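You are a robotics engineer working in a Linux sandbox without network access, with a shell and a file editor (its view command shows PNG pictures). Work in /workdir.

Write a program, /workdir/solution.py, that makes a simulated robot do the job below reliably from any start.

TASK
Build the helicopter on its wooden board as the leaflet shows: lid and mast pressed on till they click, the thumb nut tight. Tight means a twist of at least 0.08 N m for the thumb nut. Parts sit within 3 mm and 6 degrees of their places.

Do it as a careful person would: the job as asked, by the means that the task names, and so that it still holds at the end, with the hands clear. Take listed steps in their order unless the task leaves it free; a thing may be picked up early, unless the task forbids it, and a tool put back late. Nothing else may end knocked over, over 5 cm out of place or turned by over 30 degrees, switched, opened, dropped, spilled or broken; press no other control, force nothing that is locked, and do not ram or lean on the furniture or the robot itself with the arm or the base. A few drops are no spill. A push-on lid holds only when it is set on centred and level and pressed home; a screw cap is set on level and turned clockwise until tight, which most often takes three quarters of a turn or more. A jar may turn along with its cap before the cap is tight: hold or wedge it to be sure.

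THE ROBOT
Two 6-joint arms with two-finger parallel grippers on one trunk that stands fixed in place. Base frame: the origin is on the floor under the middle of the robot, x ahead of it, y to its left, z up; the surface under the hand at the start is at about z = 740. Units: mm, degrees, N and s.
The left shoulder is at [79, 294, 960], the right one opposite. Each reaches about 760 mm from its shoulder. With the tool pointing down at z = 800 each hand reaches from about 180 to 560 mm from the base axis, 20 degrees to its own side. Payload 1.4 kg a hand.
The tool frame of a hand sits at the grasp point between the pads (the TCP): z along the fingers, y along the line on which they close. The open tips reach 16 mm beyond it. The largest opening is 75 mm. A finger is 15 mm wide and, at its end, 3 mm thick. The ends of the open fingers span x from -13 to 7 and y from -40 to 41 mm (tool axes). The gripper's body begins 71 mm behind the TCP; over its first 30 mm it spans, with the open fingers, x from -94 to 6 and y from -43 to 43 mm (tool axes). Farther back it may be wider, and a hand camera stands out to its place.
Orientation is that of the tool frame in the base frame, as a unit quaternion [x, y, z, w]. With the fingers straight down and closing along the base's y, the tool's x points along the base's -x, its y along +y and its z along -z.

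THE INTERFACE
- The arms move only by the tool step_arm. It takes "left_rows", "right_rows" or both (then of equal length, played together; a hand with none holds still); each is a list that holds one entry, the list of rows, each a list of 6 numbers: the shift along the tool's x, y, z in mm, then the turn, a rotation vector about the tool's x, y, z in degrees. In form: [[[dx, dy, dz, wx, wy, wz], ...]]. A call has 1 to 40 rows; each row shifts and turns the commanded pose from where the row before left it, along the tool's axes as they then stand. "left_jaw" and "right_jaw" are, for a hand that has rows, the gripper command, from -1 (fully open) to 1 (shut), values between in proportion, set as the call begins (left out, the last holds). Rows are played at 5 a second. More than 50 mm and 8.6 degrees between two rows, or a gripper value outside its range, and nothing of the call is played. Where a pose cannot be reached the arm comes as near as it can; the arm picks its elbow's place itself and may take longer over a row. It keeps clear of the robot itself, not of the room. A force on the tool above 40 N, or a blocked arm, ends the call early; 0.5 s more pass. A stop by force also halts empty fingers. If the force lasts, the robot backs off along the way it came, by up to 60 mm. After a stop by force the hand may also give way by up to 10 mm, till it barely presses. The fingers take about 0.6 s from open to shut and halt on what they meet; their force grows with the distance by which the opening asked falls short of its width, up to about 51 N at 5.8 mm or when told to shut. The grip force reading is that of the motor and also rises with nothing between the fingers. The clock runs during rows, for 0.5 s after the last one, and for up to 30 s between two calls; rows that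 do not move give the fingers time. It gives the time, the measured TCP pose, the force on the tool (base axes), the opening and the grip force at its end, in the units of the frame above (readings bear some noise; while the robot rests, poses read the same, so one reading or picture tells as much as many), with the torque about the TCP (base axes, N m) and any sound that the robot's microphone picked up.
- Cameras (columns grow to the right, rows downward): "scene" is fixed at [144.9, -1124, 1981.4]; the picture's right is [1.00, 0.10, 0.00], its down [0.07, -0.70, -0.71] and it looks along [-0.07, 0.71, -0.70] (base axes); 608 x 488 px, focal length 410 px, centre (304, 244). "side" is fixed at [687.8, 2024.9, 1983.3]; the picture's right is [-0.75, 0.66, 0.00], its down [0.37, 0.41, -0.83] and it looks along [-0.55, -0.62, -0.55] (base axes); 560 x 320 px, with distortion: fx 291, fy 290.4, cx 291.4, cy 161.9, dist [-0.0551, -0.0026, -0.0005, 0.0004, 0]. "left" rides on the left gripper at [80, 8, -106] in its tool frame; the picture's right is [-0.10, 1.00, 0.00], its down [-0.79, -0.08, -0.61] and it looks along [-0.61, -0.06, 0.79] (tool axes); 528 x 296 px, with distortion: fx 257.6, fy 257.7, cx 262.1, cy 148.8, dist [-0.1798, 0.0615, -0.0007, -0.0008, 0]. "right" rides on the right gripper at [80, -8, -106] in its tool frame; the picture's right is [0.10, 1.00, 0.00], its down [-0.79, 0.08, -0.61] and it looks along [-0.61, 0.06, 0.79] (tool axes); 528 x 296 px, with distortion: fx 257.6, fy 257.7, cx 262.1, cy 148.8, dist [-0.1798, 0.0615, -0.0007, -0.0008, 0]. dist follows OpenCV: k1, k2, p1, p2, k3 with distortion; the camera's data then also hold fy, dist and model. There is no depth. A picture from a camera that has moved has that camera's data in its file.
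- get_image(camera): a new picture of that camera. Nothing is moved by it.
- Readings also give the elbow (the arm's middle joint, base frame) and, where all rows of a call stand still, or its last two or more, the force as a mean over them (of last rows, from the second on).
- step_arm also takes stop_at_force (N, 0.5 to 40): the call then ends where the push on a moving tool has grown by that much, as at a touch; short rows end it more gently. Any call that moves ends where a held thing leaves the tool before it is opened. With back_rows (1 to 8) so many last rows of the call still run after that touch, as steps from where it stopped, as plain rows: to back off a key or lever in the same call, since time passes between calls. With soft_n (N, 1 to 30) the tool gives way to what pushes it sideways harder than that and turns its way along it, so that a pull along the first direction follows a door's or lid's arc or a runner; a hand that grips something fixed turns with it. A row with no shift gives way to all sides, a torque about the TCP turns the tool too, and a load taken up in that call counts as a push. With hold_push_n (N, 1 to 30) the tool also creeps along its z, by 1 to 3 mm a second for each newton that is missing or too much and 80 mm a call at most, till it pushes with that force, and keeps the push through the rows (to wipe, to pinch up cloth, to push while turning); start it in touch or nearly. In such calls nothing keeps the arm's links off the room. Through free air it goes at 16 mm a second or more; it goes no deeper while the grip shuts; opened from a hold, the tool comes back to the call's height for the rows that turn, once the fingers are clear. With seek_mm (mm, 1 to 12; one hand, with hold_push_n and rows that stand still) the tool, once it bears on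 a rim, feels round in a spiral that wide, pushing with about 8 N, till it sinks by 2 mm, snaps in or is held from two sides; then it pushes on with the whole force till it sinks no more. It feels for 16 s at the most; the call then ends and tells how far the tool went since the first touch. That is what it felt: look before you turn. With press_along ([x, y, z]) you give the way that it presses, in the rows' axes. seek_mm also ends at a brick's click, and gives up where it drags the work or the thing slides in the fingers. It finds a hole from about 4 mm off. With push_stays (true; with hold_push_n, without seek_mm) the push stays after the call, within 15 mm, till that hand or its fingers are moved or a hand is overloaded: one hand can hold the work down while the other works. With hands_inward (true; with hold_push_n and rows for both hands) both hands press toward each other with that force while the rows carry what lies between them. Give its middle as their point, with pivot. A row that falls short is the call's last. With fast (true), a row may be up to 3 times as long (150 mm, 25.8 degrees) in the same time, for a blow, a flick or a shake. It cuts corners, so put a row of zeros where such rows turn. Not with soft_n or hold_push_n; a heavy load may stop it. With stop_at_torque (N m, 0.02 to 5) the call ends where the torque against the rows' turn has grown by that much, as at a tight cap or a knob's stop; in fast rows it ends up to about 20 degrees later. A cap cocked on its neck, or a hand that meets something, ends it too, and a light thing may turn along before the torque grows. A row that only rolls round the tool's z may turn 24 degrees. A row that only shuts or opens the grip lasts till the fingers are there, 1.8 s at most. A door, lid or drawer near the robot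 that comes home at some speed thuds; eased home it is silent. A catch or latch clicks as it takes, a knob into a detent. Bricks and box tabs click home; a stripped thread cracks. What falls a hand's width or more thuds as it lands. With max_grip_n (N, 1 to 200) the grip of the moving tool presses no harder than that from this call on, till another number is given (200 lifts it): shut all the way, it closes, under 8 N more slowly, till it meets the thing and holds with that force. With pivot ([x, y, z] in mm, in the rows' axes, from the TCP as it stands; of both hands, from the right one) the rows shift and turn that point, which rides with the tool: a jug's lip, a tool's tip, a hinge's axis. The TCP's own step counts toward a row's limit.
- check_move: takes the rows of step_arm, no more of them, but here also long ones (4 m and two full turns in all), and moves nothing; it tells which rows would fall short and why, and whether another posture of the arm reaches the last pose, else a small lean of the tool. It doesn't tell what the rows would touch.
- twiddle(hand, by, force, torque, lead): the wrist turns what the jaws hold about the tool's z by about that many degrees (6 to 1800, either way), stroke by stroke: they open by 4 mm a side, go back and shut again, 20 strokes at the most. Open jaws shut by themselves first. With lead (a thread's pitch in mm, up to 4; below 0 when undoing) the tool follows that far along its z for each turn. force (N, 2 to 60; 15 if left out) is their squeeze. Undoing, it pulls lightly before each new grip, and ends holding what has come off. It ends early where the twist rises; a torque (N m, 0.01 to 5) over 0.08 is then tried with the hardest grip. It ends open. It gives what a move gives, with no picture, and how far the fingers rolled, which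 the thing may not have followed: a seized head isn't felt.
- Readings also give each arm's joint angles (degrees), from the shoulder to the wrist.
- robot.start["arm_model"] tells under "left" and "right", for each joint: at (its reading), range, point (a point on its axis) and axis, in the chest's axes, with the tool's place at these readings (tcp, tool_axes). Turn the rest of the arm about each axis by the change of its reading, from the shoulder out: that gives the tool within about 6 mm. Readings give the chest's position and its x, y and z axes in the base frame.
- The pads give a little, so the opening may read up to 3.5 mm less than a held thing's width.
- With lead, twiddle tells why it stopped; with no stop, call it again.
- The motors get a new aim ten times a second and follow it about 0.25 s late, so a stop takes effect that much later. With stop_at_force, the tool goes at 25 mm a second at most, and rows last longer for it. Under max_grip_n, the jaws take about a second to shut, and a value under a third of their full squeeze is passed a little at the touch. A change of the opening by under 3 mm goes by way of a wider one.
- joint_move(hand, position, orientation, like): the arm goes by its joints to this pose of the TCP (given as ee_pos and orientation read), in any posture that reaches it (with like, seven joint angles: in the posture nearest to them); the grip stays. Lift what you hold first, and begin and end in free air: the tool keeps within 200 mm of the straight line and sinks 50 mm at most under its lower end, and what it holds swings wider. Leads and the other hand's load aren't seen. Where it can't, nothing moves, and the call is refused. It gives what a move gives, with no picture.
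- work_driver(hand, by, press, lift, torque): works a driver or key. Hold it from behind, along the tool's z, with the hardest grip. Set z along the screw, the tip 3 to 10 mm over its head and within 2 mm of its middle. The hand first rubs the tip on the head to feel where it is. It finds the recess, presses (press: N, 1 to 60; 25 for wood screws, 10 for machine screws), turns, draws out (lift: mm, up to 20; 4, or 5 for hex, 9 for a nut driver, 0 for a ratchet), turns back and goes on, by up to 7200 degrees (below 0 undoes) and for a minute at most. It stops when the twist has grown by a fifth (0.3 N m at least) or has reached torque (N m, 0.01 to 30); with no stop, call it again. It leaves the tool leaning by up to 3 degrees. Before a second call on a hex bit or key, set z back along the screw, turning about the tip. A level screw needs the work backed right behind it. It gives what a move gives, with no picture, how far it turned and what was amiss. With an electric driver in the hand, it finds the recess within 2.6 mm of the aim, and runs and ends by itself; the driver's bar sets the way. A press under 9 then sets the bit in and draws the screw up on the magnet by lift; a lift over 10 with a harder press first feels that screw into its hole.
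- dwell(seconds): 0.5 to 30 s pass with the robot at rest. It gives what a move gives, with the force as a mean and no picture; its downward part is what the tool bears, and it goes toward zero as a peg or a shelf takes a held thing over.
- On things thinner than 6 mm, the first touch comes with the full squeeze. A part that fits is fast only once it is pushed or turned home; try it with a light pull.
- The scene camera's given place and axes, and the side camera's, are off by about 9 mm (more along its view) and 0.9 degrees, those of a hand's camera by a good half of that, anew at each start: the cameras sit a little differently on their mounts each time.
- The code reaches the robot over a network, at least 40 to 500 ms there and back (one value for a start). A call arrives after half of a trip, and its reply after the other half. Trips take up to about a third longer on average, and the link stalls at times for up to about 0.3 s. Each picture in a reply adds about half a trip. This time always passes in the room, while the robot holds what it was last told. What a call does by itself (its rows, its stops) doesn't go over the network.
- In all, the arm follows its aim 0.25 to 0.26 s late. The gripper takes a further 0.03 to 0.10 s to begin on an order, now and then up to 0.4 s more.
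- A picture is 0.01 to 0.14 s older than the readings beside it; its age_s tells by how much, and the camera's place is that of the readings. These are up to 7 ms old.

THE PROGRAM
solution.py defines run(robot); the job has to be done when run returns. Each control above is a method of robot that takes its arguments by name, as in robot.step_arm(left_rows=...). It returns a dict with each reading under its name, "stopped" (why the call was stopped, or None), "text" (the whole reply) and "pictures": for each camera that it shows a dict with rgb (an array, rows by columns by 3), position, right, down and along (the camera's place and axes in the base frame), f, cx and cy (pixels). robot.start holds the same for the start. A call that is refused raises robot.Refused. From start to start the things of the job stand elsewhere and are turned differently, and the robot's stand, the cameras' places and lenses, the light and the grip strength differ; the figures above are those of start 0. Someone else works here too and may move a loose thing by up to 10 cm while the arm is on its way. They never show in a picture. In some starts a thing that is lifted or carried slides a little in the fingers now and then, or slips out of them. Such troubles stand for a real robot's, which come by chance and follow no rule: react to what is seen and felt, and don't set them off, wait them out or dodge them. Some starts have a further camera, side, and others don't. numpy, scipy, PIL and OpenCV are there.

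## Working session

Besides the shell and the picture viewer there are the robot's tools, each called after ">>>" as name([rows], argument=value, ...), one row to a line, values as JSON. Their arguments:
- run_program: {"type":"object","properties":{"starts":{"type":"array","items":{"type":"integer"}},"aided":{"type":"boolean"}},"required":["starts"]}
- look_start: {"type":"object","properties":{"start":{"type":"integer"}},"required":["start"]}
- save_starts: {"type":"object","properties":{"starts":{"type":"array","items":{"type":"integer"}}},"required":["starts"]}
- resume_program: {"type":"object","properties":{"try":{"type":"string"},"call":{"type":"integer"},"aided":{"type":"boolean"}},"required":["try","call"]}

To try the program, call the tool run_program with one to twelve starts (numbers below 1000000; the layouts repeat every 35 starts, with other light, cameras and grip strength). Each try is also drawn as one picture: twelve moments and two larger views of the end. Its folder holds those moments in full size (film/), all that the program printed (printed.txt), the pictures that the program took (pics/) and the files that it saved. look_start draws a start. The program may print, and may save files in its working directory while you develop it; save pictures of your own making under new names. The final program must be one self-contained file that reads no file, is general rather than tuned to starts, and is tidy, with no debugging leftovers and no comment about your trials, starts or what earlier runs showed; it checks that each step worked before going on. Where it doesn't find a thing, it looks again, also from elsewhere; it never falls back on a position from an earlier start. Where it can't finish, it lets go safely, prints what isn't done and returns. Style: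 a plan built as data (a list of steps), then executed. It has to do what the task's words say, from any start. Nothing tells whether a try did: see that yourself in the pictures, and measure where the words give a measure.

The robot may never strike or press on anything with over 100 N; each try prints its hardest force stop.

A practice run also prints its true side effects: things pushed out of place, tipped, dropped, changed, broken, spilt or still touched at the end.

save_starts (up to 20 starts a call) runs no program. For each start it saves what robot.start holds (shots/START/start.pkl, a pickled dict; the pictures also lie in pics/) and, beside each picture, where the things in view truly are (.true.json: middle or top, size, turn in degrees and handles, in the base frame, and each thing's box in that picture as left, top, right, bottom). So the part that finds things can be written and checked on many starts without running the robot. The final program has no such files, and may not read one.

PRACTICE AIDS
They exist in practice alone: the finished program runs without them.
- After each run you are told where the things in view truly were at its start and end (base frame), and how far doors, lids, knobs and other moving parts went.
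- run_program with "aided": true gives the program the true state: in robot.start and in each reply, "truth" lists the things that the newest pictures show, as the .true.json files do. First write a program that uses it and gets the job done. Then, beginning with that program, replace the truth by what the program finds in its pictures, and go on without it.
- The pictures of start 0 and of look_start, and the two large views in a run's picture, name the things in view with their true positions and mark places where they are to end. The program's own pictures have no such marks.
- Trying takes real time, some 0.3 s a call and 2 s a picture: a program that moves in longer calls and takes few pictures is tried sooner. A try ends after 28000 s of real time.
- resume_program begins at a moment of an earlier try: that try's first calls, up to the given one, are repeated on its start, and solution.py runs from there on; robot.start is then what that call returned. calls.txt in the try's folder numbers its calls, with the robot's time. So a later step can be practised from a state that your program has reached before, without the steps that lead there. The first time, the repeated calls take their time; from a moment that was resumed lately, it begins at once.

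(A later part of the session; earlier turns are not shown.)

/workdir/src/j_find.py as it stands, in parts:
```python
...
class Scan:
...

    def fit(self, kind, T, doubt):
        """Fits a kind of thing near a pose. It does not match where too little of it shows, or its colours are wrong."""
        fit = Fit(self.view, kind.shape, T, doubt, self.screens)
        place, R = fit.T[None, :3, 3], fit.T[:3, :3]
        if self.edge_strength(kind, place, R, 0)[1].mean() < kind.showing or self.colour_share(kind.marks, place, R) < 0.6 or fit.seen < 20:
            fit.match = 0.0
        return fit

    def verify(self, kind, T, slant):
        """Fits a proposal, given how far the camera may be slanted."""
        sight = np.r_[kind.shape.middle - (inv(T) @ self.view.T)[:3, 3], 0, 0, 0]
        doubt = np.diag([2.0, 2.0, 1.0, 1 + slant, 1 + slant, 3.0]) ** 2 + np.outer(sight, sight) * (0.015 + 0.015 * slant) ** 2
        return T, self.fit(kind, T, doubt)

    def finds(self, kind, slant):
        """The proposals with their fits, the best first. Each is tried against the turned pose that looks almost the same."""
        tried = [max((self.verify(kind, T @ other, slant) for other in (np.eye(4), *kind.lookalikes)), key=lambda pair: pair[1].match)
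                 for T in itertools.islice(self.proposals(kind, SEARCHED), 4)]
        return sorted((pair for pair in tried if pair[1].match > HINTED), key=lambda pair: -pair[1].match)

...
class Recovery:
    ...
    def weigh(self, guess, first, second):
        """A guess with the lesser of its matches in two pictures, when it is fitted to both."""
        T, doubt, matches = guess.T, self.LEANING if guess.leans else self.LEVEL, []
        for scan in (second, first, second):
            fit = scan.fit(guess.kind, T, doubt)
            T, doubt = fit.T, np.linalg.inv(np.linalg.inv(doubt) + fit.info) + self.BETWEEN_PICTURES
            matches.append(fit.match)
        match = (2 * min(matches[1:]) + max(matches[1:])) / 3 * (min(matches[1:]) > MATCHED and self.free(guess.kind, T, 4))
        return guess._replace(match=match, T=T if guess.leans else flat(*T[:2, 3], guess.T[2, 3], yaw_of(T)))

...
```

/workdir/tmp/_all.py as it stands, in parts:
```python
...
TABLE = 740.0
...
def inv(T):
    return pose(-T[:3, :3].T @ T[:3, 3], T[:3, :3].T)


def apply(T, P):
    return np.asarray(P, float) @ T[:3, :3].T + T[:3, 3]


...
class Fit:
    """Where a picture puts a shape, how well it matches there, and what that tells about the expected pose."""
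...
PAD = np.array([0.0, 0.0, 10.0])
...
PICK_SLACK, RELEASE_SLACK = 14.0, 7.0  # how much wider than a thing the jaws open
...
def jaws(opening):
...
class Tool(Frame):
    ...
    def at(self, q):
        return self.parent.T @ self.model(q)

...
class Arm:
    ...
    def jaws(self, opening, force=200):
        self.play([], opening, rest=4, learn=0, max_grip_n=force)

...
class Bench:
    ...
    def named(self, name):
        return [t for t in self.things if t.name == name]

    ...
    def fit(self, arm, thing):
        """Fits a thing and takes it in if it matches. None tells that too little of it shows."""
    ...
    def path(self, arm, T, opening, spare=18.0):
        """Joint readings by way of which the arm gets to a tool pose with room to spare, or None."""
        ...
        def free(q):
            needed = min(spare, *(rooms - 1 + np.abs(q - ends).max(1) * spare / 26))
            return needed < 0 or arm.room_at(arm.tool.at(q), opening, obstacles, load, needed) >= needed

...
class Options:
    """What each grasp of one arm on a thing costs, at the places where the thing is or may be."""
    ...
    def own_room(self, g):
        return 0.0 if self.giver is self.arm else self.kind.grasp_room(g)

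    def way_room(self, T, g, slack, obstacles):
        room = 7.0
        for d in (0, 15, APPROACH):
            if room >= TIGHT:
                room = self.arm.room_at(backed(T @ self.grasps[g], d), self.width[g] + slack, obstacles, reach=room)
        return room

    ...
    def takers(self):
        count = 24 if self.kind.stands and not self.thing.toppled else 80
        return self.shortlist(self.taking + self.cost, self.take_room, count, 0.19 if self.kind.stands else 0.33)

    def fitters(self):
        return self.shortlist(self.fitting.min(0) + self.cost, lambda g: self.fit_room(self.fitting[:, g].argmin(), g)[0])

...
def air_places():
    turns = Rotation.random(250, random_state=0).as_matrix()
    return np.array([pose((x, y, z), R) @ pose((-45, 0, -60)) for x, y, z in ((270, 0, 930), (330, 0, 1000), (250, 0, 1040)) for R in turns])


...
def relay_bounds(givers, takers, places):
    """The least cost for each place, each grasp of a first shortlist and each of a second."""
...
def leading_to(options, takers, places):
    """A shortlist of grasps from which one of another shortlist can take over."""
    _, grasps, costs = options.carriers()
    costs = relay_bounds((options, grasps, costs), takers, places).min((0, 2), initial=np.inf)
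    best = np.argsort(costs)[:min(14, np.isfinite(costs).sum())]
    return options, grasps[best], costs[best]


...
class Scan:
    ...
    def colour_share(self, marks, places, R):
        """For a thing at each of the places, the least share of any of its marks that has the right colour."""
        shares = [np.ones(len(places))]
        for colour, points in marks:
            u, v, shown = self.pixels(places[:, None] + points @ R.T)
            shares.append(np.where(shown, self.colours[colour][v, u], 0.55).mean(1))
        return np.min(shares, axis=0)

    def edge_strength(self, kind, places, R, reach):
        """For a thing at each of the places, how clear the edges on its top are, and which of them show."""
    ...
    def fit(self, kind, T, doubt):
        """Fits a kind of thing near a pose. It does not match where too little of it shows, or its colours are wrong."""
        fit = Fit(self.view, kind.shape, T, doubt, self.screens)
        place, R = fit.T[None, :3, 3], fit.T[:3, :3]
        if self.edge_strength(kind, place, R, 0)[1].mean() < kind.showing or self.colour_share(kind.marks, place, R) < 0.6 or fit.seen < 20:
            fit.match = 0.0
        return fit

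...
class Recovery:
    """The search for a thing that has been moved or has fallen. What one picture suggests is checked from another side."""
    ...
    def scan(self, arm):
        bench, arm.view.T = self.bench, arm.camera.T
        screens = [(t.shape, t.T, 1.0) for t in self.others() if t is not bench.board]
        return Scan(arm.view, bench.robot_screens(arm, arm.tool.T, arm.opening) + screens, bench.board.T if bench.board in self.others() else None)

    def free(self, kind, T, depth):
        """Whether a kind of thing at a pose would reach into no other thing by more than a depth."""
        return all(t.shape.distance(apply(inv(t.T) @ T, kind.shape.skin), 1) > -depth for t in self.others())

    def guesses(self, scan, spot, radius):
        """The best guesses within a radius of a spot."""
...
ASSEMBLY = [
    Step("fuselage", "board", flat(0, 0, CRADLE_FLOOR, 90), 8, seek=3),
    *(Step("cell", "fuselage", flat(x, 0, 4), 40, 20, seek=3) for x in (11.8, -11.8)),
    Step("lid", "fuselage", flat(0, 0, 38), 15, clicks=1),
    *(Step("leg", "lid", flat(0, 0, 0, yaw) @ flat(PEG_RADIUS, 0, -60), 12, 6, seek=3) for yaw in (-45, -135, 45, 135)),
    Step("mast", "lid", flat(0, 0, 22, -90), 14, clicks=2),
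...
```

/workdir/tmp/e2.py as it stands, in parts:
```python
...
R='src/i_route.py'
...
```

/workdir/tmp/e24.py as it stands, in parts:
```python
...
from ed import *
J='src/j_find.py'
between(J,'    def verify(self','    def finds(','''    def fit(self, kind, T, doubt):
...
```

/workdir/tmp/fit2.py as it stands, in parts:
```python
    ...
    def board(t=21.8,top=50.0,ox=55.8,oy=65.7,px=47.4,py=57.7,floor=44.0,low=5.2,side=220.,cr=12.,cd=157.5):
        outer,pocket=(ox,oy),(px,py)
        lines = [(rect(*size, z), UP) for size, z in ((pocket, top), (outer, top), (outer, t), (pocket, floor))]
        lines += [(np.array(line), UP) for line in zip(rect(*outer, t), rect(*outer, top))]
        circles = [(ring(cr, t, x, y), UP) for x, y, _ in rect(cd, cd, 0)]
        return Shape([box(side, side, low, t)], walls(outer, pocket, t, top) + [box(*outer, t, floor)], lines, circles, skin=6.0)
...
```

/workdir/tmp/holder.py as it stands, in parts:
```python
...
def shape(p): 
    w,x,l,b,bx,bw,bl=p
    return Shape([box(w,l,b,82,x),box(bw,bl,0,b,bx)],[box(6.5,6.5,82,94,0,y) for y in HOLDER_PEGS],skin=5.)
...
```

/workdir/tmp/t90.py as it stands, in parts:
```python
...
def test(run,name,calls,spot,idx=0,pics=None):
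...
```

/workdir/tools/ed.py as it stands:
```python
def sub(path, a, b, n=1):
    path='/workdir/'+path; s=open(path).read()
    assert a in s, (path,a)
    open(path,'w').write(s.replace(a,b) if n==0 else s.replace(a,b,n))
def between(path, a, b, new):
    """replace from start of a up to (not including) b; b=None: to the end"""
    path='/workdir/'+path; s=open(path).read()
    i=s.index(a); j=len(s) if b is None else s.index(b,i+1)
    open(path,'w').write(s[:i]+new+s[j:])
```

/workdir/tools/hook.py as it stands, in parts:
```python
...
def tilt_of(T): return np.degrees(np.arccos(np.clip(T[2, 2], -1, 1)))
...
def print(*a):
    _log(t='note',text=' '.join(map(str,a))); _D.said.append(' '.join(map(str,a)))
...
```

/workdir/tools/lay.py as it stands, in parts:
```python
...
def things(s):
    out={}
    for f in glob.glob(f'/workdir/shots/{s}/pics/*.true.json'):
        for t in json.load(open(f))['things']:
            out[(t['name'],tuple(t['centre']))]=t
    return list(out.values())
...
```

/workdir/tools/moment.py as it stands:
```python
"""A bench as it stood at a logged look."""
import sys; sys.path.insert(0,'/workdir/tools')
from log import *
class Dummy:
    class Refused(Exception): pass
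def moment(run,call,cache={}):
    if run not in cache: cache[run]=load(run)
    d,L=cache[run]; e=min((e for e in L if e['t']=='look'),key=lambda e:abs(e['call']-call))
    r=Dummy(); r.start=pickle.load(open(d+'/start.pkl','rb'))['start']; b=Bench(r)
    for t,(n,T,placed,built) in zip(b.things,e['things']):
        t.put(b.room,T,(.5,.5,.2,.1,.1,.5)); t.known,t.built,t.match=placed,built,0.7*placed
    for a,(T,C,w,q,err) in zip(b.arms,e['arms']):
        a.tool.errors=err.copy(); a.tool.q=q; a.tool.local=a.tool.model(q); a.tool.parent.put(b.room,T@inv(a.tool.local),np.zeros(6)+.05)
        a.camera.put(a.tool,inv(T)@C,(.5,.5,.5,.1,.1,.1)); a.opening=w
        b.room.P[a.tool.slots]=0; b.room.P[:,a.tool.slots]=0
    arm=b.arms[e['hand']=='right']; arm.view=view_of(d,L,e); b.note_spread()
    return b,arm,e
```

View /workdir/tmp/m.png

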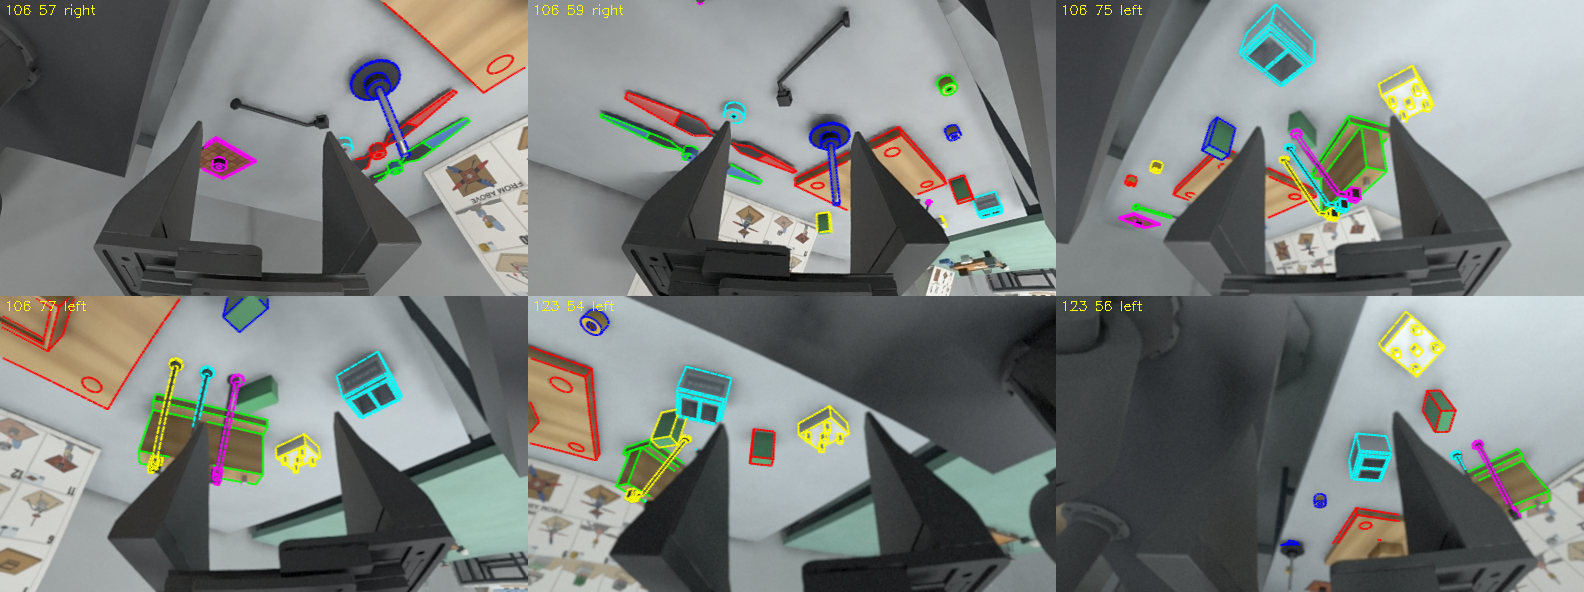

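```bash
cd /workdir && export OMP_NUM_THREADS=1 OPENBLAS_NUM_THREADS=1 && cat > tmp/t95.py <<'E'
import sys; sys.path.insert(0,'/workdir/tools')
from moment import *
b,arm,e=moment('023_start106',62)
t=[x for x in b.named('leg') if x.T[2,2]<.5][0]; print(t.T.round(2), t.toppled)
st=ASSEMBLY[4]; goal=b.board.T@ASSEMBLY[0].at@ASSEMBLY[3].at@st.at
O=[Options(b,a,t,st,goal) for a in b.arms]
for o in O:
    _,g,c=o.takers(); print(o.arm.hand,np.isfinite(o.taking).sum(),len(g),len(o.fitters()[1]))
    G=np.flatnonzero(np.isfinite(o.taking)); G=[k for k in G if o.grasps[k][2,3]<200 and (t.T@o.grasps[k])[2,2]<-.9]
    r=np.array([o.way_room(t.T,k,PICK_SLACK,o.fixtures) for k in G]); 
    for k in np.array(G)[np.argsort(-r)[:4]]:
        T=t.T@o.grasps[k]; print('  ',apply(o.grasps[k],PAD).round(),round(180-tilt_of(T)),o.way_room(t.T,k,PICK_SLACK,o.fixtures).__round__(1),o.own_room(k),(apply(T,jaws(19).corners)[:,2].min()-TABLE).round(1))
b,arm,e=moment('023_start106',77); t=[x for x in b.named('cell') if x.T[2,3]>760 or not x.known][0]; R=Recovery(b,t)
s=R.scan(arm); G=R.guesses(s,np.array([380.,177]),40); print([(round(g.match,2),g.T[:3,3]) for g in G[:3]])
b2,arm2,_=moment('023_start106',75); t2=b2.things[b.things.index(t)]; R2=Recovery(b2,t2); s2=R2.scan(arm2); g=R2.guesses(s2,np.array([380.,177]),40)[0]
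for sc in (s,s2):
    f=sc.fit(g.kind,g.T,R.LEVEL); f0=Fit(sc.view,g.kind.shape,g.T,R.LEVEL,sc.screens); print(f.match,f0.match,f0.seen,sc.edge_strength(g.kind,f.T[None,:3,3],f.T[:3,:3],0)[1].mean(),sc.colour_share(g.kind.marks,f.T[None,:3,3],f.T[:3,:3]),R.free(g.kind,f.T,4))
E
python tmp/t95.py
```

```text
[[  -0.52    0.      0.86  320.62]
 [  -0.86   -0.     -0.52 -294.46]
 [  -0.     -1.      0.    747.9 ]
 [   0.      0.      0.      1.  ]] True
left 370 0 0
right 658 6 5
   [32. -2. 82.] 2 4.1 inf 4.1
   [32. -2. 82.] 2 4.0 inf 4.0
   [43. -2. 67.] 2 4.0 0.0 4.0
   [43. -2. 67.] 2 4.0 0.0 4.0
[(np.float64(0.75), array([376., 179., 740.])), (np.float64(0.74), array([373., 179., 740.])), (np.float64(0.41), array([382., 182., 740.]))]Traceback (most recent call last):
  File "/workdir/tmp/t95.py", line 15, in <module>
    b2,arm2,_=moment('023_start106',75); t2=b2.things[b.things.index(t)]; R2=Recovery(b2,t2); s2=R2.scan(arm2); g=R2.guesses(s2,np.array([380.,177]),40)[0]
                                                                                                                  ~~~~~~~~~~~~~~~~~~~~~~~~~~~~~~~~~~~~~~^^^
IndexError: list index out of range
```

```bash
cd /workdir && export OMP_NUM_THREADS=1 OPENBLAS_NUM_THREADS=1 && python - <<'E'
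import sys; sys.path.insert(0,'/workdir/tools')
from ed import *
J='src/j_find.py'
between(J,'    def fit(self, kind','    def finds(','''    def verify(self, kind, T, slant):
        """Fits a proposal, given how far the camera may be slanted."""
        sight = np.r_[kind.shape.middle - (inv(T) @ self.view.T)[:3, 3], 0, 0, 0]
        doubt = np.diag([2.0, 2.0, 1.0, 1 + slant, 1 + slant, 3.0]) ** 2 + np.outer(sight, sight) * (0.015 + 0.015 * slant) ** 2
        fit = Fit(self.view, kind.shape, T, doubt, self.screens)
        place, R = fit.T[None, :3, 3], fit.T[:3, :3]
        if self.edge_strength(kind, place, R, 0)[1].mean() < kind.showing or self.colour_share(kind.marks, place, R) < 0.6 or fit.seen < 20:
            fit.match = 0.0
        return T, fit

''')
sub(J,'fit = scan.fit(guess.kind, T, doubt)','fit = Fit(scan.view, guess.kind.shape, T, doubt, scan.screens)')
sub(J,'matches.append(fit.match)','matches.append(fit.match * (fit.seen >= 20))')
E
cat > tmp/t95.py <<'E'
import sys; sys.path.insert(0,'/workdir/tmp')
from t90 import *
b,arm,e=moment('023_start106',77); t=[x for x in b.named('cell') if not x.known][0]
test('023_start106','cell',(75,77,79,81),(380,177),b.named('cell').index(t))
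b,arm,e=moment('023_start106',62)
t=[x for x in b.named('leg') if x.T[2,2]<.5][0]
st=ASSEMBLY[4]; goal=b.board.T@ASSEMBLY[0].at@ASSEMBLY[3].at@st.at
L,R=[Options(b,a,t,st,goal) for a in b.arms]; places=air_places()
def d(o,g): return [(int(apply(o.grasps[k],PAD)[2]),*o.grasps[k][:3,2].round(1).tolist()) for k in g]
print('takers',d(R,R.takers()[1])); lead=leading_to(L,R.fitters(),places); print('lead',d(L,lead[1]),lead[2])
B=relay_bounds(R.takers(),lead,places); print(B.min(0).round(0))
E
(python tmp/t92.py "434,141,740,118" > tmp/t92.out 2>&1 &) ; python tmp/t95.py | cut -c1-420
```

```text
023_start106 75 left [197. 387. 993.] 1s ['0.31 up0.0/1 [380. 189. 740.] 44']
023_start106 77 left [220.  29. 993.] 1s ['0.75 up0.0/1 [380. 177. 740.] 70', '0.75 up0.0/1 [377. 177. 740.] -114', '0.42 up0.0/0 [377. 183. 740.] 160', '0.40 up0.0/0 [380. 183. 740.] -24']
023_start106 79 left [197. 387. 992.] 0s ['0.32 up0.0/1 [377. 192. 740.] 44']
023_start106 81 left [219.  28. 991.] 1s ['0.78 up0.0/1 [380. 177. 740.] 70', '0.78 up0.0/1 [380. 177. 740.] -105', '0.44 up0.0/1 [365. 183. 740.] 70', '0.44 up0.0/0 [377. 183. 740.] 160']
  both 1s ['0.64 up0.0/1 [380. 177. 740.] -109 t0', '0.63 up0.0/1L [380. 177. 741.] 71 t1', '0.32 up0.0/0 [378. 166. 740.] -19 t0']
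  both 0s ['0.32 up0.0/1 [382. 187. 740.] 45 t0', '0.35 up0.0/1L [377. 172. 741.] 53 t2']
  both 1s ['0.63 up0.0/1 [380. 177. 740.] 72 t0', '0.63 up0.0/1L [380. 177. 741.] 72 t1']
  both 1s ['0.63 up0.0/1 [380. 176. 740.] -109 t0', '0.63 up0.0/1L [380. 176. 741.] -109 t1']
  both 2s ['0.78 up0.0/1 [380. 178. 740.] -108 t0', '0.78 up0.0/1L [381. 178. 739.] -108 t1', '0.51 up0.0/0L [367. 162. 767.] 156 t23', '0.38 up1.0/0 [361. 167. 740.] 71 t0', '0.37 up0.0/0 [383. 184. 740.] -20 t0']
  both 1s ['0.63 up0.0/1 [380. 177. 740.] -108 t0', '0.63 up0.0/1L [380. 177. 741.] 72 t1']
takers [(81, -0.3, 0.9, 0.4), (67, 0.0, 1.0, -0.0), (47, -0.2, 0.9, 0.3), (47, 0.1, 1.0, -0.1), (26, 0.2, 1.0, -0.2), (26, -0.1, 1.0, 0.1)]
lead [(47, -0.5, 0.9, -0.2), (47, -0.0, -1.0, 0.0), (66, 0.4, 0.2, 0.9), (81, -0.2, 1.0, 0.2), (82, -0.5, 0.8, -0.1), (66, 0.4, 0.2, 0.9), (81, -0.2, -1.0, -0.1), (66, 1.0, 0.2, 0.2), (82, 0.3, -0.7, 0.7)] [5.6  5.66 6.61 6.65 6.91 6.99 7.05 7.79 8.13]
[[inf inf inf inf inf inf inf inf inf]
 [inf inf inf inf inf inf inf inf inf]
 [inf inf inf inf inf inf inf inf inf]
 [inf inf inf inf inf inf inf inf inf]
 [inf inf inf inf inf inf inf inf inf]
 [inf inf inf inf inf inf inf inf inf]]
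```

```bash
cd /workdir; export OMP_NUM_THREADS=1 OPENBLAS_NUM_THREADS=1; ls src tools tmp/*.out; wc -l src/*.py; grep -v "\[\]$" tmp/t92.out | tail -20; ps aux | grep python | head
```

```text
tmp/a.out
tmp/b.out
tmp/t92.out

src:
a_geom.py
b_shape.py
c_vision.py
d_parts.py
e_kin.py
f_world.py
g_arm.py
h_bench.py
i_route.py
j_find.py
k_skills.py
l_main.py

tools:
base.py
build.py
dev.py
dry.sh
ed.py
fake.py
hook.py
lay.py
log.py
mklay.py
moment.py
mont.py
names.py
notes.py
picks.py
replay.py
shapefit.py
state.py
sur.py
trace.py
yaws.py
   104 src/a_geom.py
   151 src/b_shape.py
   188 src/c_vision.py
   211 src/d_parts.py
    88 src/e_kin.py
   182 src/f_world.py
   200 src/g_arm.py
   202 src/h_bench.py
   288 src/i_route.py
   329 src/j_find.py
   503 src/k_skills.py
    59 src/l_main.py
  2505 total
agent    16438  0.0  0.0   4320  2624 ?        S    04:07   0:00 grep python
```

```bash
cd /workdir; cat src/l_main.py
```

```text
# ---------------------------------------------------------------- the plan

# A part goes to the pose `at` in the frame of its base. It first touches `depth` mm above that, and may slide the last `drop` mm.
# Held up on a rim, it is felt in within `seek` mm. It is pressed on till `clicks` catches hold in all.
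Step = collections.namedtuple("Step", "part base at depth drop seek clicks", defaults=(None, None, 0, 0, 0, 0))

ASSEMBLY = [
    Step("fuselage", "board", flat(0, 0, CRADLE_FLOOR, 90), 8, seek=3),
    *(Step("cell", "fuselage", flat(x, 0, 4), 40, 20, seek=3) for x in (11.8, -11.8)),
    Step("lid", "fuselage", flat(0, 0, 38), 15, clicks=1),
    *(Step("leg", "lid", flat(0, 0, 0, yaw) @ flat(PEG_RADIUS, 0, -60), 12, 6, seek=3) for yaw in (-45, -135, 45, 135)),
    Step("mast", "lid", flat(0, 0, 22, -90), 14, clicks=2),
    Step("red rotor", "mast", flat(0, 0, 32, -75), 92, 30),
    Step("spacer", "mast", flat(0, 0, 48), 76, 30),
    Step("blue rotor", "mast", flat(0, 0, 64, 35), 60, 30),
    Step("spacer", "mast", flat(0, 0, 80), 44, 25),
    Step("panel", "mast", flat(0, 0, 96), 28, 12),
    Step("nut", "mast", flat(0, 0, 120), 4),
]
PLAN = [
    (survey, Step("kit")),
    *((lay_out, step) for step in (ASSEMBLY[8], *ASSEMBLY[-4:])),
    *((attach, step) for step in ASSEMBLY),
    (tighten, Step("nut", "mast", flat(0, 0, 112.6), clicks=2)),
]


def carry_out(bench, action, step):
    troubles = 0
    for _ in range(24):
        try:
            if action(bench, step):
                return True
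        except (Trouble, ValueError) as trouble:
            print(f"Trouble: {trouble}.")
            troubles += 3 if isinstance(trouble, Missing) else 1
            if troubles > 6:
                break
    return False


def clear_hands(bench):
    for arm in bench.arms:
        try:
            withdraw(bench, arm)
        except Trouble as trouble:
            print(f"Trouble: {trouble}.")


def run(robot):
    bench = Bench(robot)
    for number, (action, step) in enumerate(PLAN):
        if not carry_out(bench, action, step):
            clear_hands(bench)
            if action is not lay_out:
                print("Not done:", ", ".join(f"{action.__name__} the {step.part}" for action, step in PLAN[number:]))
                return
    clear_hands(bench)
    print("The helicopter is built." if bench.latched() >= step.clicks else "Not done: the lid or the mast has not clicked home.")
```

```bash
cd /workdir; cat src/k_skills.py
```

```text
# ---------------------------------------------------------------- handling parts


def standoff(bench, arm, T, opening):
    """The pose, back along the fingers from a grasp, at which travel ends or begins: well clear of all things if it can be."""
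    obstacles = bench.fixtures() + bench.other(arm).bodies()
    poses = [backed(T, d) for d in (APPROACH, APPROACH + 15, APPROACH + 30)]
    reached = itertools.takewhile(lambda P: P is poses[0] or np.isfinite(arm.strain(P)), poses)
    return max(reached, key=lambda P: arm.room_at(P, opening, obstacles, reach=14) // 3.5)


def notice_slide(bench, arm, pad):
    """Takes it that the load has slid down in the jaws if the last picture shows it clearly better there."""
    thing, closing = arm.load, arm.tool.T[:3, 1]
    leeway, down = carry(inv(pad)) * (2.2, 0.3, 2.2, 1, 5, 1), closing * closing[2] - UP
    held = bench.trial(arm, thing, thing.T, leeway / 4)
    if held.match < 0.5:
        fits = [bench.trial(arm, thing, shifted(thing.T, distance * down), leeway) for distance in (4, 10, 16, 22)]
        slid = max(fits, key=lambda fit: fit.match * (fit.seen > max(0.7 * held.seen, 18)))
        if slid.match > max(held.match + 0.18, 0.45) and ((thing.T - slid.T) @ pad)[2, 3] > 3.5:
            print(f"The {thing.name} has slid in the jaws.")
            thing.local = inv(arm.tool.T) @ slid.T
            thing.loosen((2, 0.2, 2, 1, 4, 1), pad)


def look_at_load(bench, arm, *watchers, roll=1.2):
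    """Finds how the load sits in the jaws."""
    thing = arm.load
    pad = inv(thing.local) @ pose(PAD)
    spindle = pad[:3, 3], pad[:3, :3] @ arm.hold.spindle
    thing.loosen((0.3, 0.05, 0.3, 0.2, 0.5, 0.2), pad)
    thing.unroll(roll * (thing.kind.period > 0), *spindle)
    arm.picture()
    notice_slide(bench, arm, pad)
    found = bench.study(arm, thing) + [bench.look(eye, thing)[0] for eye in watchers]
    if False in found:
        thing.loosen((3, 0.2, 3, 2, 8, 2), pad)
        thing.unroll(10 * (thing.kind.period > 0), *spindle)
        found = [bench.fit(eye, thing) for eye in (arm, *watchers)]
    return True in found


def grasp(bench, hold, thing):
    """Closes the jaws on a thing, looking at it on the way."""
    arm, giver, planned = hold.arm, bench.holding(thing), thing.T
    bench.make_way(bench.other(arm), thing.T @ hold.grasp)
    bench.travel(arm, standoff(bench, arm, thing.T @ hold.grasp, hold.width + PICK_SLACK), hold.width + PICK_SLACK)
    for distance in (18, 6):
        if giver:
            look_at_load(bench, giver)
        found, = bench.look(arm, thing)
        if found is False or norm(thing.T[:3, 3] - planned[:3, 3]) > 25:
            arm.glide(backed(arm.tool.T, 30 * (distance < 18)))
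            thing.match = bench.carrier(thing).match = 0.0
            raise Trouble(f"the {thing.name} is not where it was")
        arm.glide(backed(thing.T @ hold.grasp, distance))
    arm.settle(thing.T @ hold.grasp)
    arm.jaws(0)
    if not -4.5 < arm.opening - hold.width < 2.5:
        width = arm.opening
        arm.jaws(hold.width + PICK_SLACK)
        arm.glide(backed(arm.tool.T, APPROACH))
        thing.match = bench.carrier(thing).match = 0.0
        raise Trouble(f"the jaws missed the {thing.name} and stood at {width:.1f} mm")
    pad = hold.grasp @ pose(PAD)
    thing.ride(arm.tool)
    thing.loosen((0.7, 1.5, 0.7, 1.5, 1.5, 1.5), pad)
    thing.pin(arm.tool, inv(hold.grasp), (3, 0.25, 3, 1, 4, 1), pad)
    arm.load, arm.hold = thing, hold


def take(bench, hold, thing):
    """Takes a thing from where it rests, or from the other hand."""
    arm, giver, on_peg = hold.arm, bench.holding(thing), thing.parent is bench.holder
    with arm.trying(thing.T @ hold.grasp):
        grasp(bench, hold, thing)
        if giver:
            let_go(bench, giver, PICK_SLACK)
        elif on_peg:
            draw_off(bench, arm)
        elif not thing.guided:
            arm.glide(raised(arm.tool.T, thing.lift), 5)
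        look_at_load(bench, arm, roll=5)


def draw_off(bench, arm):
    """Draws a leg off its peg. If the holder comes along, it is set down again and let go."""
    leg, holder, start = arm.load, bench.holder, arm.tool.T
    on_holder = inv(holder.T) @ leg.T
    arm.wiggle(start, 20)
    for _ in range(2):
        holder.loosen((0.7, 0.7, 0, 0, 0, 0.5))
        if bench.look(arm, holder)[0] is not False and arm.tool.T[2, 3] - start[2, 3] > 14:
            arm.glide(raised(start, leg.lift), 5)
            return
        arm.wiggle(raised(start, 20), 0.1, 4)
    arm.glide(start, 3, learn=0)
    let_go(bench, arm, PICK_SLACK)
    leg.put(holder, on_holder, (0.4, 0.4, 0.3, 0.5, 0.5, 1.5))
    holder.loosen((5, 5, 0, 0, 0, 4))
    bench.look(arm, holder)
    raise Trouble("the leg did not come off its peg")


def let_go(bench, arm, slack):
    """Opens the jaws and draws them back."""
    thing, arm.load = arm.load, None
    if thing and thing.parent is arm.tool:
        thing.ride(thing.room)
    arm.jaws(arm.hold.width + slack)
    arm.glide(standoff(bench, arm, arm.tool.T, arm.opening), 6)


def set_down(bench, arm, T):
    """Puts the load on the table."""
    thing = arm.load
    bench.travel(arm, raised(T, 25) @ inv(thing.local))
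    look_at_load(bench, arm)
    for height in (13, 7, 2.5, -1.5):
        arm.glide(raised(T, height) @ inv(thing.local), 4, learn=0.6 * (height > 10))
        if thing.T[2, 3] - T[2, 3] > height + 4.5:
            break
    lain = pose((*thing.T[:2, 3], T[2, 3]), turn((0, 0, yaw_of(thing.T @ inv(T)))) @ T[:3, :3])
    let_go(bench, arm, PICK_SLACK)
    thing.lies_at(lain, 2.5, 4)
    thing.fallen = thing.fallen if thing.toppled else thing.kind.rests[0]
    bench.look(arm, thing)


def withdraw(bench, arm):
    """Lays down what the arm still holds, and parks it."""
    if arm.load and arm.load.guided:
        let_go(bench, arm, RELEASE_SLACK)
    elif arm.load:
        set_down(bench, arm, resting_place(bench, arm))
    bench.park(arm)


def draw_in(bench, thing):
    """Drags a thing that no grasp reaches toward a shoulder."""
    arm, hold, shifts = drag_for(bench, thing)
    with arm.trying(thing.T @ hold):
        bench.make_way(bench.other(arm), thing.T @ hold)
        bench.travel(arm, shy_of(thing.T @ hold, 30), DRAG_OPENING)
        for distance in (12, 4, 0):
            if bench.look(arm, thing)[0] is False:
                arm.glide(shy_of(thing.T @ hold, 30))
                raise Trouble(f"the {thing.name} is not where it was")
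            arm.glide(shy_of(thing.T @ hold, distance), 5, learn=0.6 * (distance > 0))
        if thing.kind.period:
            arm.jaws(0)
            arm.glide(shifted(arm.tool.T, shifts[-1]), 4, learn=0)
            arm.jaws(DRAG_OPENING)
        else:
            arm.bear_down(7, *(shifted(thing.T @ hold, shift) for shift in [shifts[0], shifts[0], *shifts]))
        arm.glide(raised(arm.tool.T, 12), 4, learn=0)
        arm.glide(shy_of(arm.tool.T, 25))
    skew = wrap(np.degrees(np.arctan2(hold[1, 1], hold[0, 1])), 90)
    thing.lies_at(shifted(thing.T, shifts[-1]) @ flat(0, 0, 0, skew), 10, 20)
    thing.match = 0.0


def press(bench, arm, clicks, seat):
    """Pushes straight down, the harder bit by bit, until so many catches hold. The seat gives the tool's pose at the touch."""
    for force in range(4, 33, 4):
        if bench.latched() < clicks:
            arm.bear_down(force, seat())
    arm.bear_down(0, seat())
    arm.tool.read(arm.q, 2.0)


class Fitting:
    """The putting of an arm's load into its place."""

    def __init__(self, bench, hold, step, base):
        self.bench, self.arm, self.thing, self.drop = bench, hold.arm, hold.arm.load, hold.drop
        self.step, self.base, self.end = step, base, hold.drop or -2
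        self.watchers, self.aside = [], np.zeros(3)
        self.thing.rename(flat(0, 0, 0, -hold.spin))

    def tool_at(self, height):
        return shifted(self.base.T @ self.step.at, self.aside + height * self.base.T[:3, 2]) @ inv(self.thing.local)

    def miss(self):
        """How far the part is from its place: shift and turn in the place's axes, taken at its socket."""
        socket = pose(self.thing.kind.socket * UP)
        miss = gap(shifted(self.base.T @ self.step.at, self.aside) @ socket, self.thing.T @ socket)
        return miss * np.r_[np.ones(5), self.thing.kind.period > 0]

    def go(self, height, stride=3.0, **options):
        self.arm.glide(self.tool_at(height), stride, **options)

    def look(self):
        look_at_load(self.bench, self.arm, *self.watchers)

    def approach(self):
        """Brings the part over its place, and the other hand's camera to the side of it."""
        bench, arm, depth = self.bench, self.arm, self.step.depth
        bench.travel(arm, self.tool_at(depth + HOVER))
        self.look()
        watcher, joint = bench.other(arm), apply(self.base.T @ self.step.at, (0, 0, depth + self.thing.kind.socket))
        sweep = [body for T in (self.tool_at(depth), self.tool_at(self.drop), backed(self.tool_at(self.drop), APPROACH))
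                 for body in gripper(T, WIDEST) + arm.links(arm.tool.readings_for(T))]
        if not watcher.load and bench.watch(watcher, joint, [self.base, self.thing], joint - arm.camera.T[:3, 3], sweep):
            self.watchers = [watcher]
            bench.look(watcher, self.base, self.thing)
        if self.base.match < MATCHED and bench.board.match < MATCHED:
            raise Trouble("the board is not where it was")

    def align(self):
        """Centres the part just above its first touch. The last steps all lead down, which keeps the joints' play on one side."""
        depth = self.step.depth
        for above in (13, 8, 4.5):
            self.go(depth + above, 4)
            if above < 10:
                self.look()
        for tolerance in (0.7, 0.8, 1.0, 1.2, 1.5):
            self.go(depth + 2)
            if norm(self.miss()[:2]) < tolerance:
                break
            self.go(depth + 9, 8, learn=0)
            self.go(depth + 5, learn=0.3)

    def lower(self):
        """Lowers the part in short steps, to the end height or until it is held up. Tells the height it got to."""
        arm, height, free = self.arm, self.step.depth + 2, self.arm.force[2]
        while height > self.end:
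            entering = height > self.step.depth - 7
            heights = np.linspace(height, max(self.end, height - (2 if entering else 9)), 2 if entering else 4)[1:]
            arm.play([arm.tool.readings_for(self.tool_at(h)) for h in heights], learn=0)
            height = heights[-1]
            lag = self.miss()[2] - height
            if lag > 4.5 or (lag > 2 and arm.force[2] - free > 4.5):
                break
        return self.miss()[2]

    def feel(self, height):
        """Feels for the guide with the part standing on its rim. Tells the height it got to."""
        self.go(height + 1.5, learn=0)
        self.arm.seek(self.step.seek)
        self.arm.tool.read(self.arm.q, 2.0)
        return self.miss()[2]

    def work_down(self, height):
        """Sways the part down its guide for as long as it yields. Tells the height it got to."""
        while self.end + 5 < height < self.step.depth - 4:
            self.arm.wiggle(self.tool_at(height - 2), max(self.end + 2 - height, -12))
            before, height = height, self.miss()[2]
            if height > before - 3:
                break
        return height

    def enter(self):
        """Gets the part into its guide and down to where it is let go. Where it is held up, it is tried a little aside."""
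        depth = self.step.depth
        rim = depth - min(3.5, depth / 2)
        for aside in ((0, 0), (0, 0), (1.1, 0), (-0.55, 1), (-0.55, -1)):
            self.aside = np.r_[aside, 0.0]
            self.align()
            height = self.lower()
            if self.step.seek and height > rim:
                height = self.feel(height)
            height = self.work_down(height)
            if height < min(rim, max(self.end + 5, self.step.drop + 4)):
                self.look()
                if norm(self.miss()[:2]) < 4 and self.miss()[2] < depth - min(2, depth / 3):
                    self.aside = np.zeros(3)
                    return
            print(f"The {self.thing.name} was held up {height:.1f} mm above its place.")
            if height < depth - 2:
                self.arm.wiggle(self.tool_at(height), depth + 3 - height)
            self.go(depth + 17, 5)
            self.arm.tool.read(self.arm.q, 2.0)
        self.go(depth + HOVER)
        raise Trouble(f"the {self.thing.name} does not go in")

    def touch_up(self):
        """Turns a part that is already in its guide the right way, and brings it down."""
        height = max(self.miss()[2], self.drop)
        for _ in range(2):
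            self.go(height, learn=0)
            self.look()
        self.work_down(height)
        self.go(self.end, learn=0)

    def seated(self, leeway):
        """Looks whether the part, let go, sits in its place. None tells that it is not seen there."""
        thing, limit = self.thing, 1.0 if self.thing.fittings < 3 else 1.25
        thing.put(self.base, self.step.at, leeway * np.array([0.7, 0.7, 3 + self.drop / 2, 1.5, 1.5, 3 * thing.kind.shows_turn]))
        if True not in [self.bench.look(eye, thing)[0] for eye in (self.arm, *self.watchers)]:
            return None
        miss = self.miss()
        return norm(miss[:3]) < 2.6 * limit and norm(miss[3:5]) < 4 * limit and (abs(miss[5]) < 4 * limit or self.base.name != "mast")

    def confirm(self):
        """Makes sure that the part sits in its place, if need be by a look from elsewhere, and that its catch holds."""
        bench, arm, thing, step = self.bench, self.arm, self.thing, self.step
        thing.fittings += 1
        seated = self.seated(1)
        if not seated and bench.watch(arm, apply(thing.T, thing.shape.middle), [thing], arm.view.T[:3, 2], []):
            seated = self.seated(3)
        if seated is None:
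            thing.guided, thing.match = False, 0.0
            with contextlib.suppress(Trouble):
                find(bench, thing)
            seated = thing.parent is self.base
            print(f"The {thing.name} does not show in its place, " + ("nor elsewhere." if seated else "but on the table."))
        miss = self.miss()
        thing.guided = norm(miss[:2]) < 4 and miss[2] < step.depth - 2 and norm(miss[3:5]) < 12
        if not seated:
            raise Trouble(f"the {thing.name} does not sit in its place")
        if bench.latched() < step.clicks and thing.fittings < 3:
            raise Trouble(f"the {thing.name} has not clicked")
        thing.pin(self.base, step.at, (0.6, 0.6, 0.4, 0.5, 0.5, 10))
        thing.built = True

    def bring_home(self):
        if self.thing.guided:
            self.touch_up()
        else:
            self.enter()
            self.thing.guided = True
            if self.miss()[2] < self.drop - 3:
                self.go(self.drop, learn=0)
        if self.step.clicks:
            press(self.bench, self.arm, self.step.clicks, lambda: self.tool_at(max(self.miss()[2] - 1, 0)))

    def run(self):
        if not self.thing.guided:
            self.approach()
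        try:
            self.bring_home()
        except Slip as slip:
            print(f"Trouble: {slip}.")
            self.thing.known = True
        let_go(self.bench, self.arm, RELEASE_SLACK)
        self.confirm()


class Screwing:
    """The turning of the nut on the mast. The hand leans toward its shoulder and swings round the mast, stroke by stroke."""
    OPENING, TWIST = 40.0, 0.13

    def __init__(self, bench, step):
        self.bench, self.step, self.nut, self.mast = bench, step, bench.named(step.part)[0], bench.named(step.base)[0]
        _, self.arm, self.lean, self.headings = min((self.longest_stroke(arm, lean) for arm in bench.arms for lean in range(0, 55, 9)),
                                                    key=lambda stroke: stroke[0])
        if len(self.headings) < 5:
            raise Trouble("the nut cannot be reached for turning")

    def tool_at(self, heading, lean, sink=0.0):
        return flat(*apply(self.nut.T, (0, 0, 9 - sink)), heading) @ pose(R=turn((0, -lean, 0)) @ DOWN) @ pose(-PAD)

    def longest_stroke(self, arm, lean):
        """A cost, and the headings in clockwise order, of an arm's best stroke at a lean."""
        headings, fixtures = np.arange(180, -180, -4), self.bench.fixtures(self.nut)
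        tools = np.array([self.tool_at(heading, lean) for heading in headings])
        margins = np.min([arm.chain.margin(arm.tool.roughly_for(tools @ pose(-d * UP))) + d / 10 for d in (0, APPROACH)], axis=0)
        free = [margin > 9 and arm.room_at(T, self.OPENING, fixtures, reach=3) > 1.5 for margin, T in zip(margins, tools)]
        stroke = max((list(run) for good, run in itertools.groupby(range(len(free)), free.__getitem__) if good), key=len, default=[])
        while len(stroke) > 29:
            stroke.pop(0 if margins[stroke[0]] < margins[stroke[-1]] else -1)
        return lean / 6 - len(stroke) + 3 * np.sum(arm.shunning(tools[stroke[:1]])), arm, lean, headings[stroke]

    def swing(self, headings, sink=0.0, **options):
        return self.arm.play([self.arm.tool.readings_for(self.tool_at(h, self.lean, sink)) for h in headings], **options)

    def look(self):
        """Tells how far the nut has yet to go down."""
        for leeway in ((0.15, 0.15, 0.6, 0.1, 0.1, 0), (3, 3, 3, 2, 2, 0)):
            self.nut.loosen(leeway)
            if self.bench.look(self.arm, self.nut)[0]:
                return (inv(self.mast.T @ self.step.at) @ self.nut.T)[2, 3]
        raise Trouble("the nut is not on the mast")

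    def grip(self, force):
        self.arm.settle(self.tool_at(self.headings[0], self.lean), 1.0)
        self.arm.play([], 0, rest=7, learn=0, max_grip_n=force)
        if not -4.5 < self.arm.opening - 28 < 2.5:
            raise Trouble(f"the jaws missed the nut and stood at {self.arm.opening:.1f} mm")

    def stroke(self, force):
        """Grips the nut, turns it, lets go and swings back. Tells whether it withstood the twist."""
        arm = self.arm
        self.grip(force)
        stopped = self.swing(self.headings[1:], 0.5, learn=0, stop_at_torque=self.TWIST)
        arm.play([], self.OPENING, rest=3, learn=0)
        heading = yaw_of(arm.tool.T @ inv(self.tool_at(0, self.lean)))
        self.swing([h for h in self.headings[::2][::-1] if h > heading] or self.headings[:1])
        return stopped is not None

    def turn_home(self):
        """Turns the nut until it has withstood the twist three times in a row. A grip that slips there is made firmer."""
        force, stops = 16, 0
        for _ in range(3600 // np.ptp(self.headings) + 6):
            left = self.look()
            stops = stops + 1 if self.stroke(force) else 0
            if stops == 3 and left < 2.5:
                return
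            force = min(force + 3 * (left < 0.5 and not stops), 28)
        raise Trouble("the nut does not come tight")

    def relatch(self):
        """Presses a catch that has popped open home again. If that fails, it first lifts it by the nut till it is quite open."""
        seat = self.tool_at(self.headings[0], self.lean)
        for lift in (0, 8, 8, 11):
            if self.bench.latched() < self.step.clicks:
                self.grip(40)
                self.arm.glide(raised(seat, lift), 3, learn=0)
                self.arm.glide(seat, 3, learn=0)
                press(self.bench, self.arm, self.step.clicks, lambda: raised(seat, -1))
                self.arm.jaws(self.OPENING)

    def run(self):
        bench, arm = self.bench, self.arm
        bench.park(bench.other(arm))
        bench.travel(arm, backed(self.tool_at(self.headings[0], self.lean), APPROACH), self.OPENING)
        try:
            self.look()
            arm.glide(backed(self.tool_at(self.headings[0], self.lean), 8))
            self.turn_home()
            self.relatch()
        finally:
            arm.jaws(self.OPENING)
            arm.glide(backed(arm.tool.T, APPROACH), 6)


def tighten(bench, step):
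    screwing = Screwing(bench, step)
    with screwing.arm.trying(screwing.tool_at(screwing.headings[0], screwing.lean)):
        screwing.run()
    return True


def locate(bench, thing):
    """Makes sure that it is known where a thing lies, and how it is turned."""
    if bench.carrier(thing).match < MATCHED and not bench.holding(thing):
        find(bench, bench.carrier(thing))
    if not (thing.oriented or thing.toppled or bench.holding(thing)):
        orient(bench, thing)


def prepare(bench, thing, step, goal, coming=()):
    """The grasp that serves both to take a part and to fit it. While there is none, it moves the part a stage on instead."""
    hold, place, takeover = next_move(bench, thing, step, goal, coming)
    if hold is None:
        return draw_in(bench, thing)
    if place is None:
        return hold
    if hold.arm.load is not thing:
        take(bench, hold, thing)
    thing.relays += 1
    with hold.arm.trying(place @ hold.grasp):
        if thing.kind.stands:
            set_down(bench, hold.arm, place)
        else:
            bench.travel(hold.arm, place @ inv(thing.local))
            take(bench, takeover, thing)


def advance(bench, thing, step, base):
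    """Makes one move toward a step's end: passes the part on, takes it, or fits it. Tells whether the step is done."""
    if max(base.match, bench.board.match) < MATCHED:
        find(bench, bench.board)
    locate(bench, thing)
    goal = base.T @ step.at
    hold = prepare(bench, thing, step, goal)
    if hold is None:
        return False
    if hold.arm.load is not thing:
        take(bench, hold, thing)
        if not thing.guided:
            return False
    with hold.arm.trying(goal @ flat(0, 0, 0, hold.spin) @ hold.grasp):
        Fitting(bench, hold, step, base).run()
    return True


def attach(bench, step):
    """Goes on with the part that is under way, or else with the nearest of those that have given the least trouble."""
    base, = bench.named(step.base)
    thing = min((t for t in bench.named(step.part) if not t.built),
                key=lambda t: (not (bench.holding(t) or t.guided), t.setbacks, not t.known, norm((t.T - base.T @ step.at)[:3, 3])))
    try:
        return advance(bench, thing, step, base)
    except Trouble:
        thing.setbacks += 1
        raise


def lay_out(bench, step):
    """Moves a part that the rotors would later put out of reach. Tells whether none such is left."""
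    poses, coming = {"board": bench.board.T}, []
    for earlier in [*itertools.takewhile(lambda other: other is not step, ASSEMBLY), step]:
        poses[earlier.part] = poses[earlier.base] @ earlier.at
        coming.append((KINDS[earlier.part].shape, poses[earlier.part]))
    for thing in sorted(bench.named(step.part), key=lambda t: not bench.holding(t)):
        locate(bench, thing)
        if prepare(bench, thing, step, poses[step.part], coming[:-1]) is None:
            return False
    return True
```

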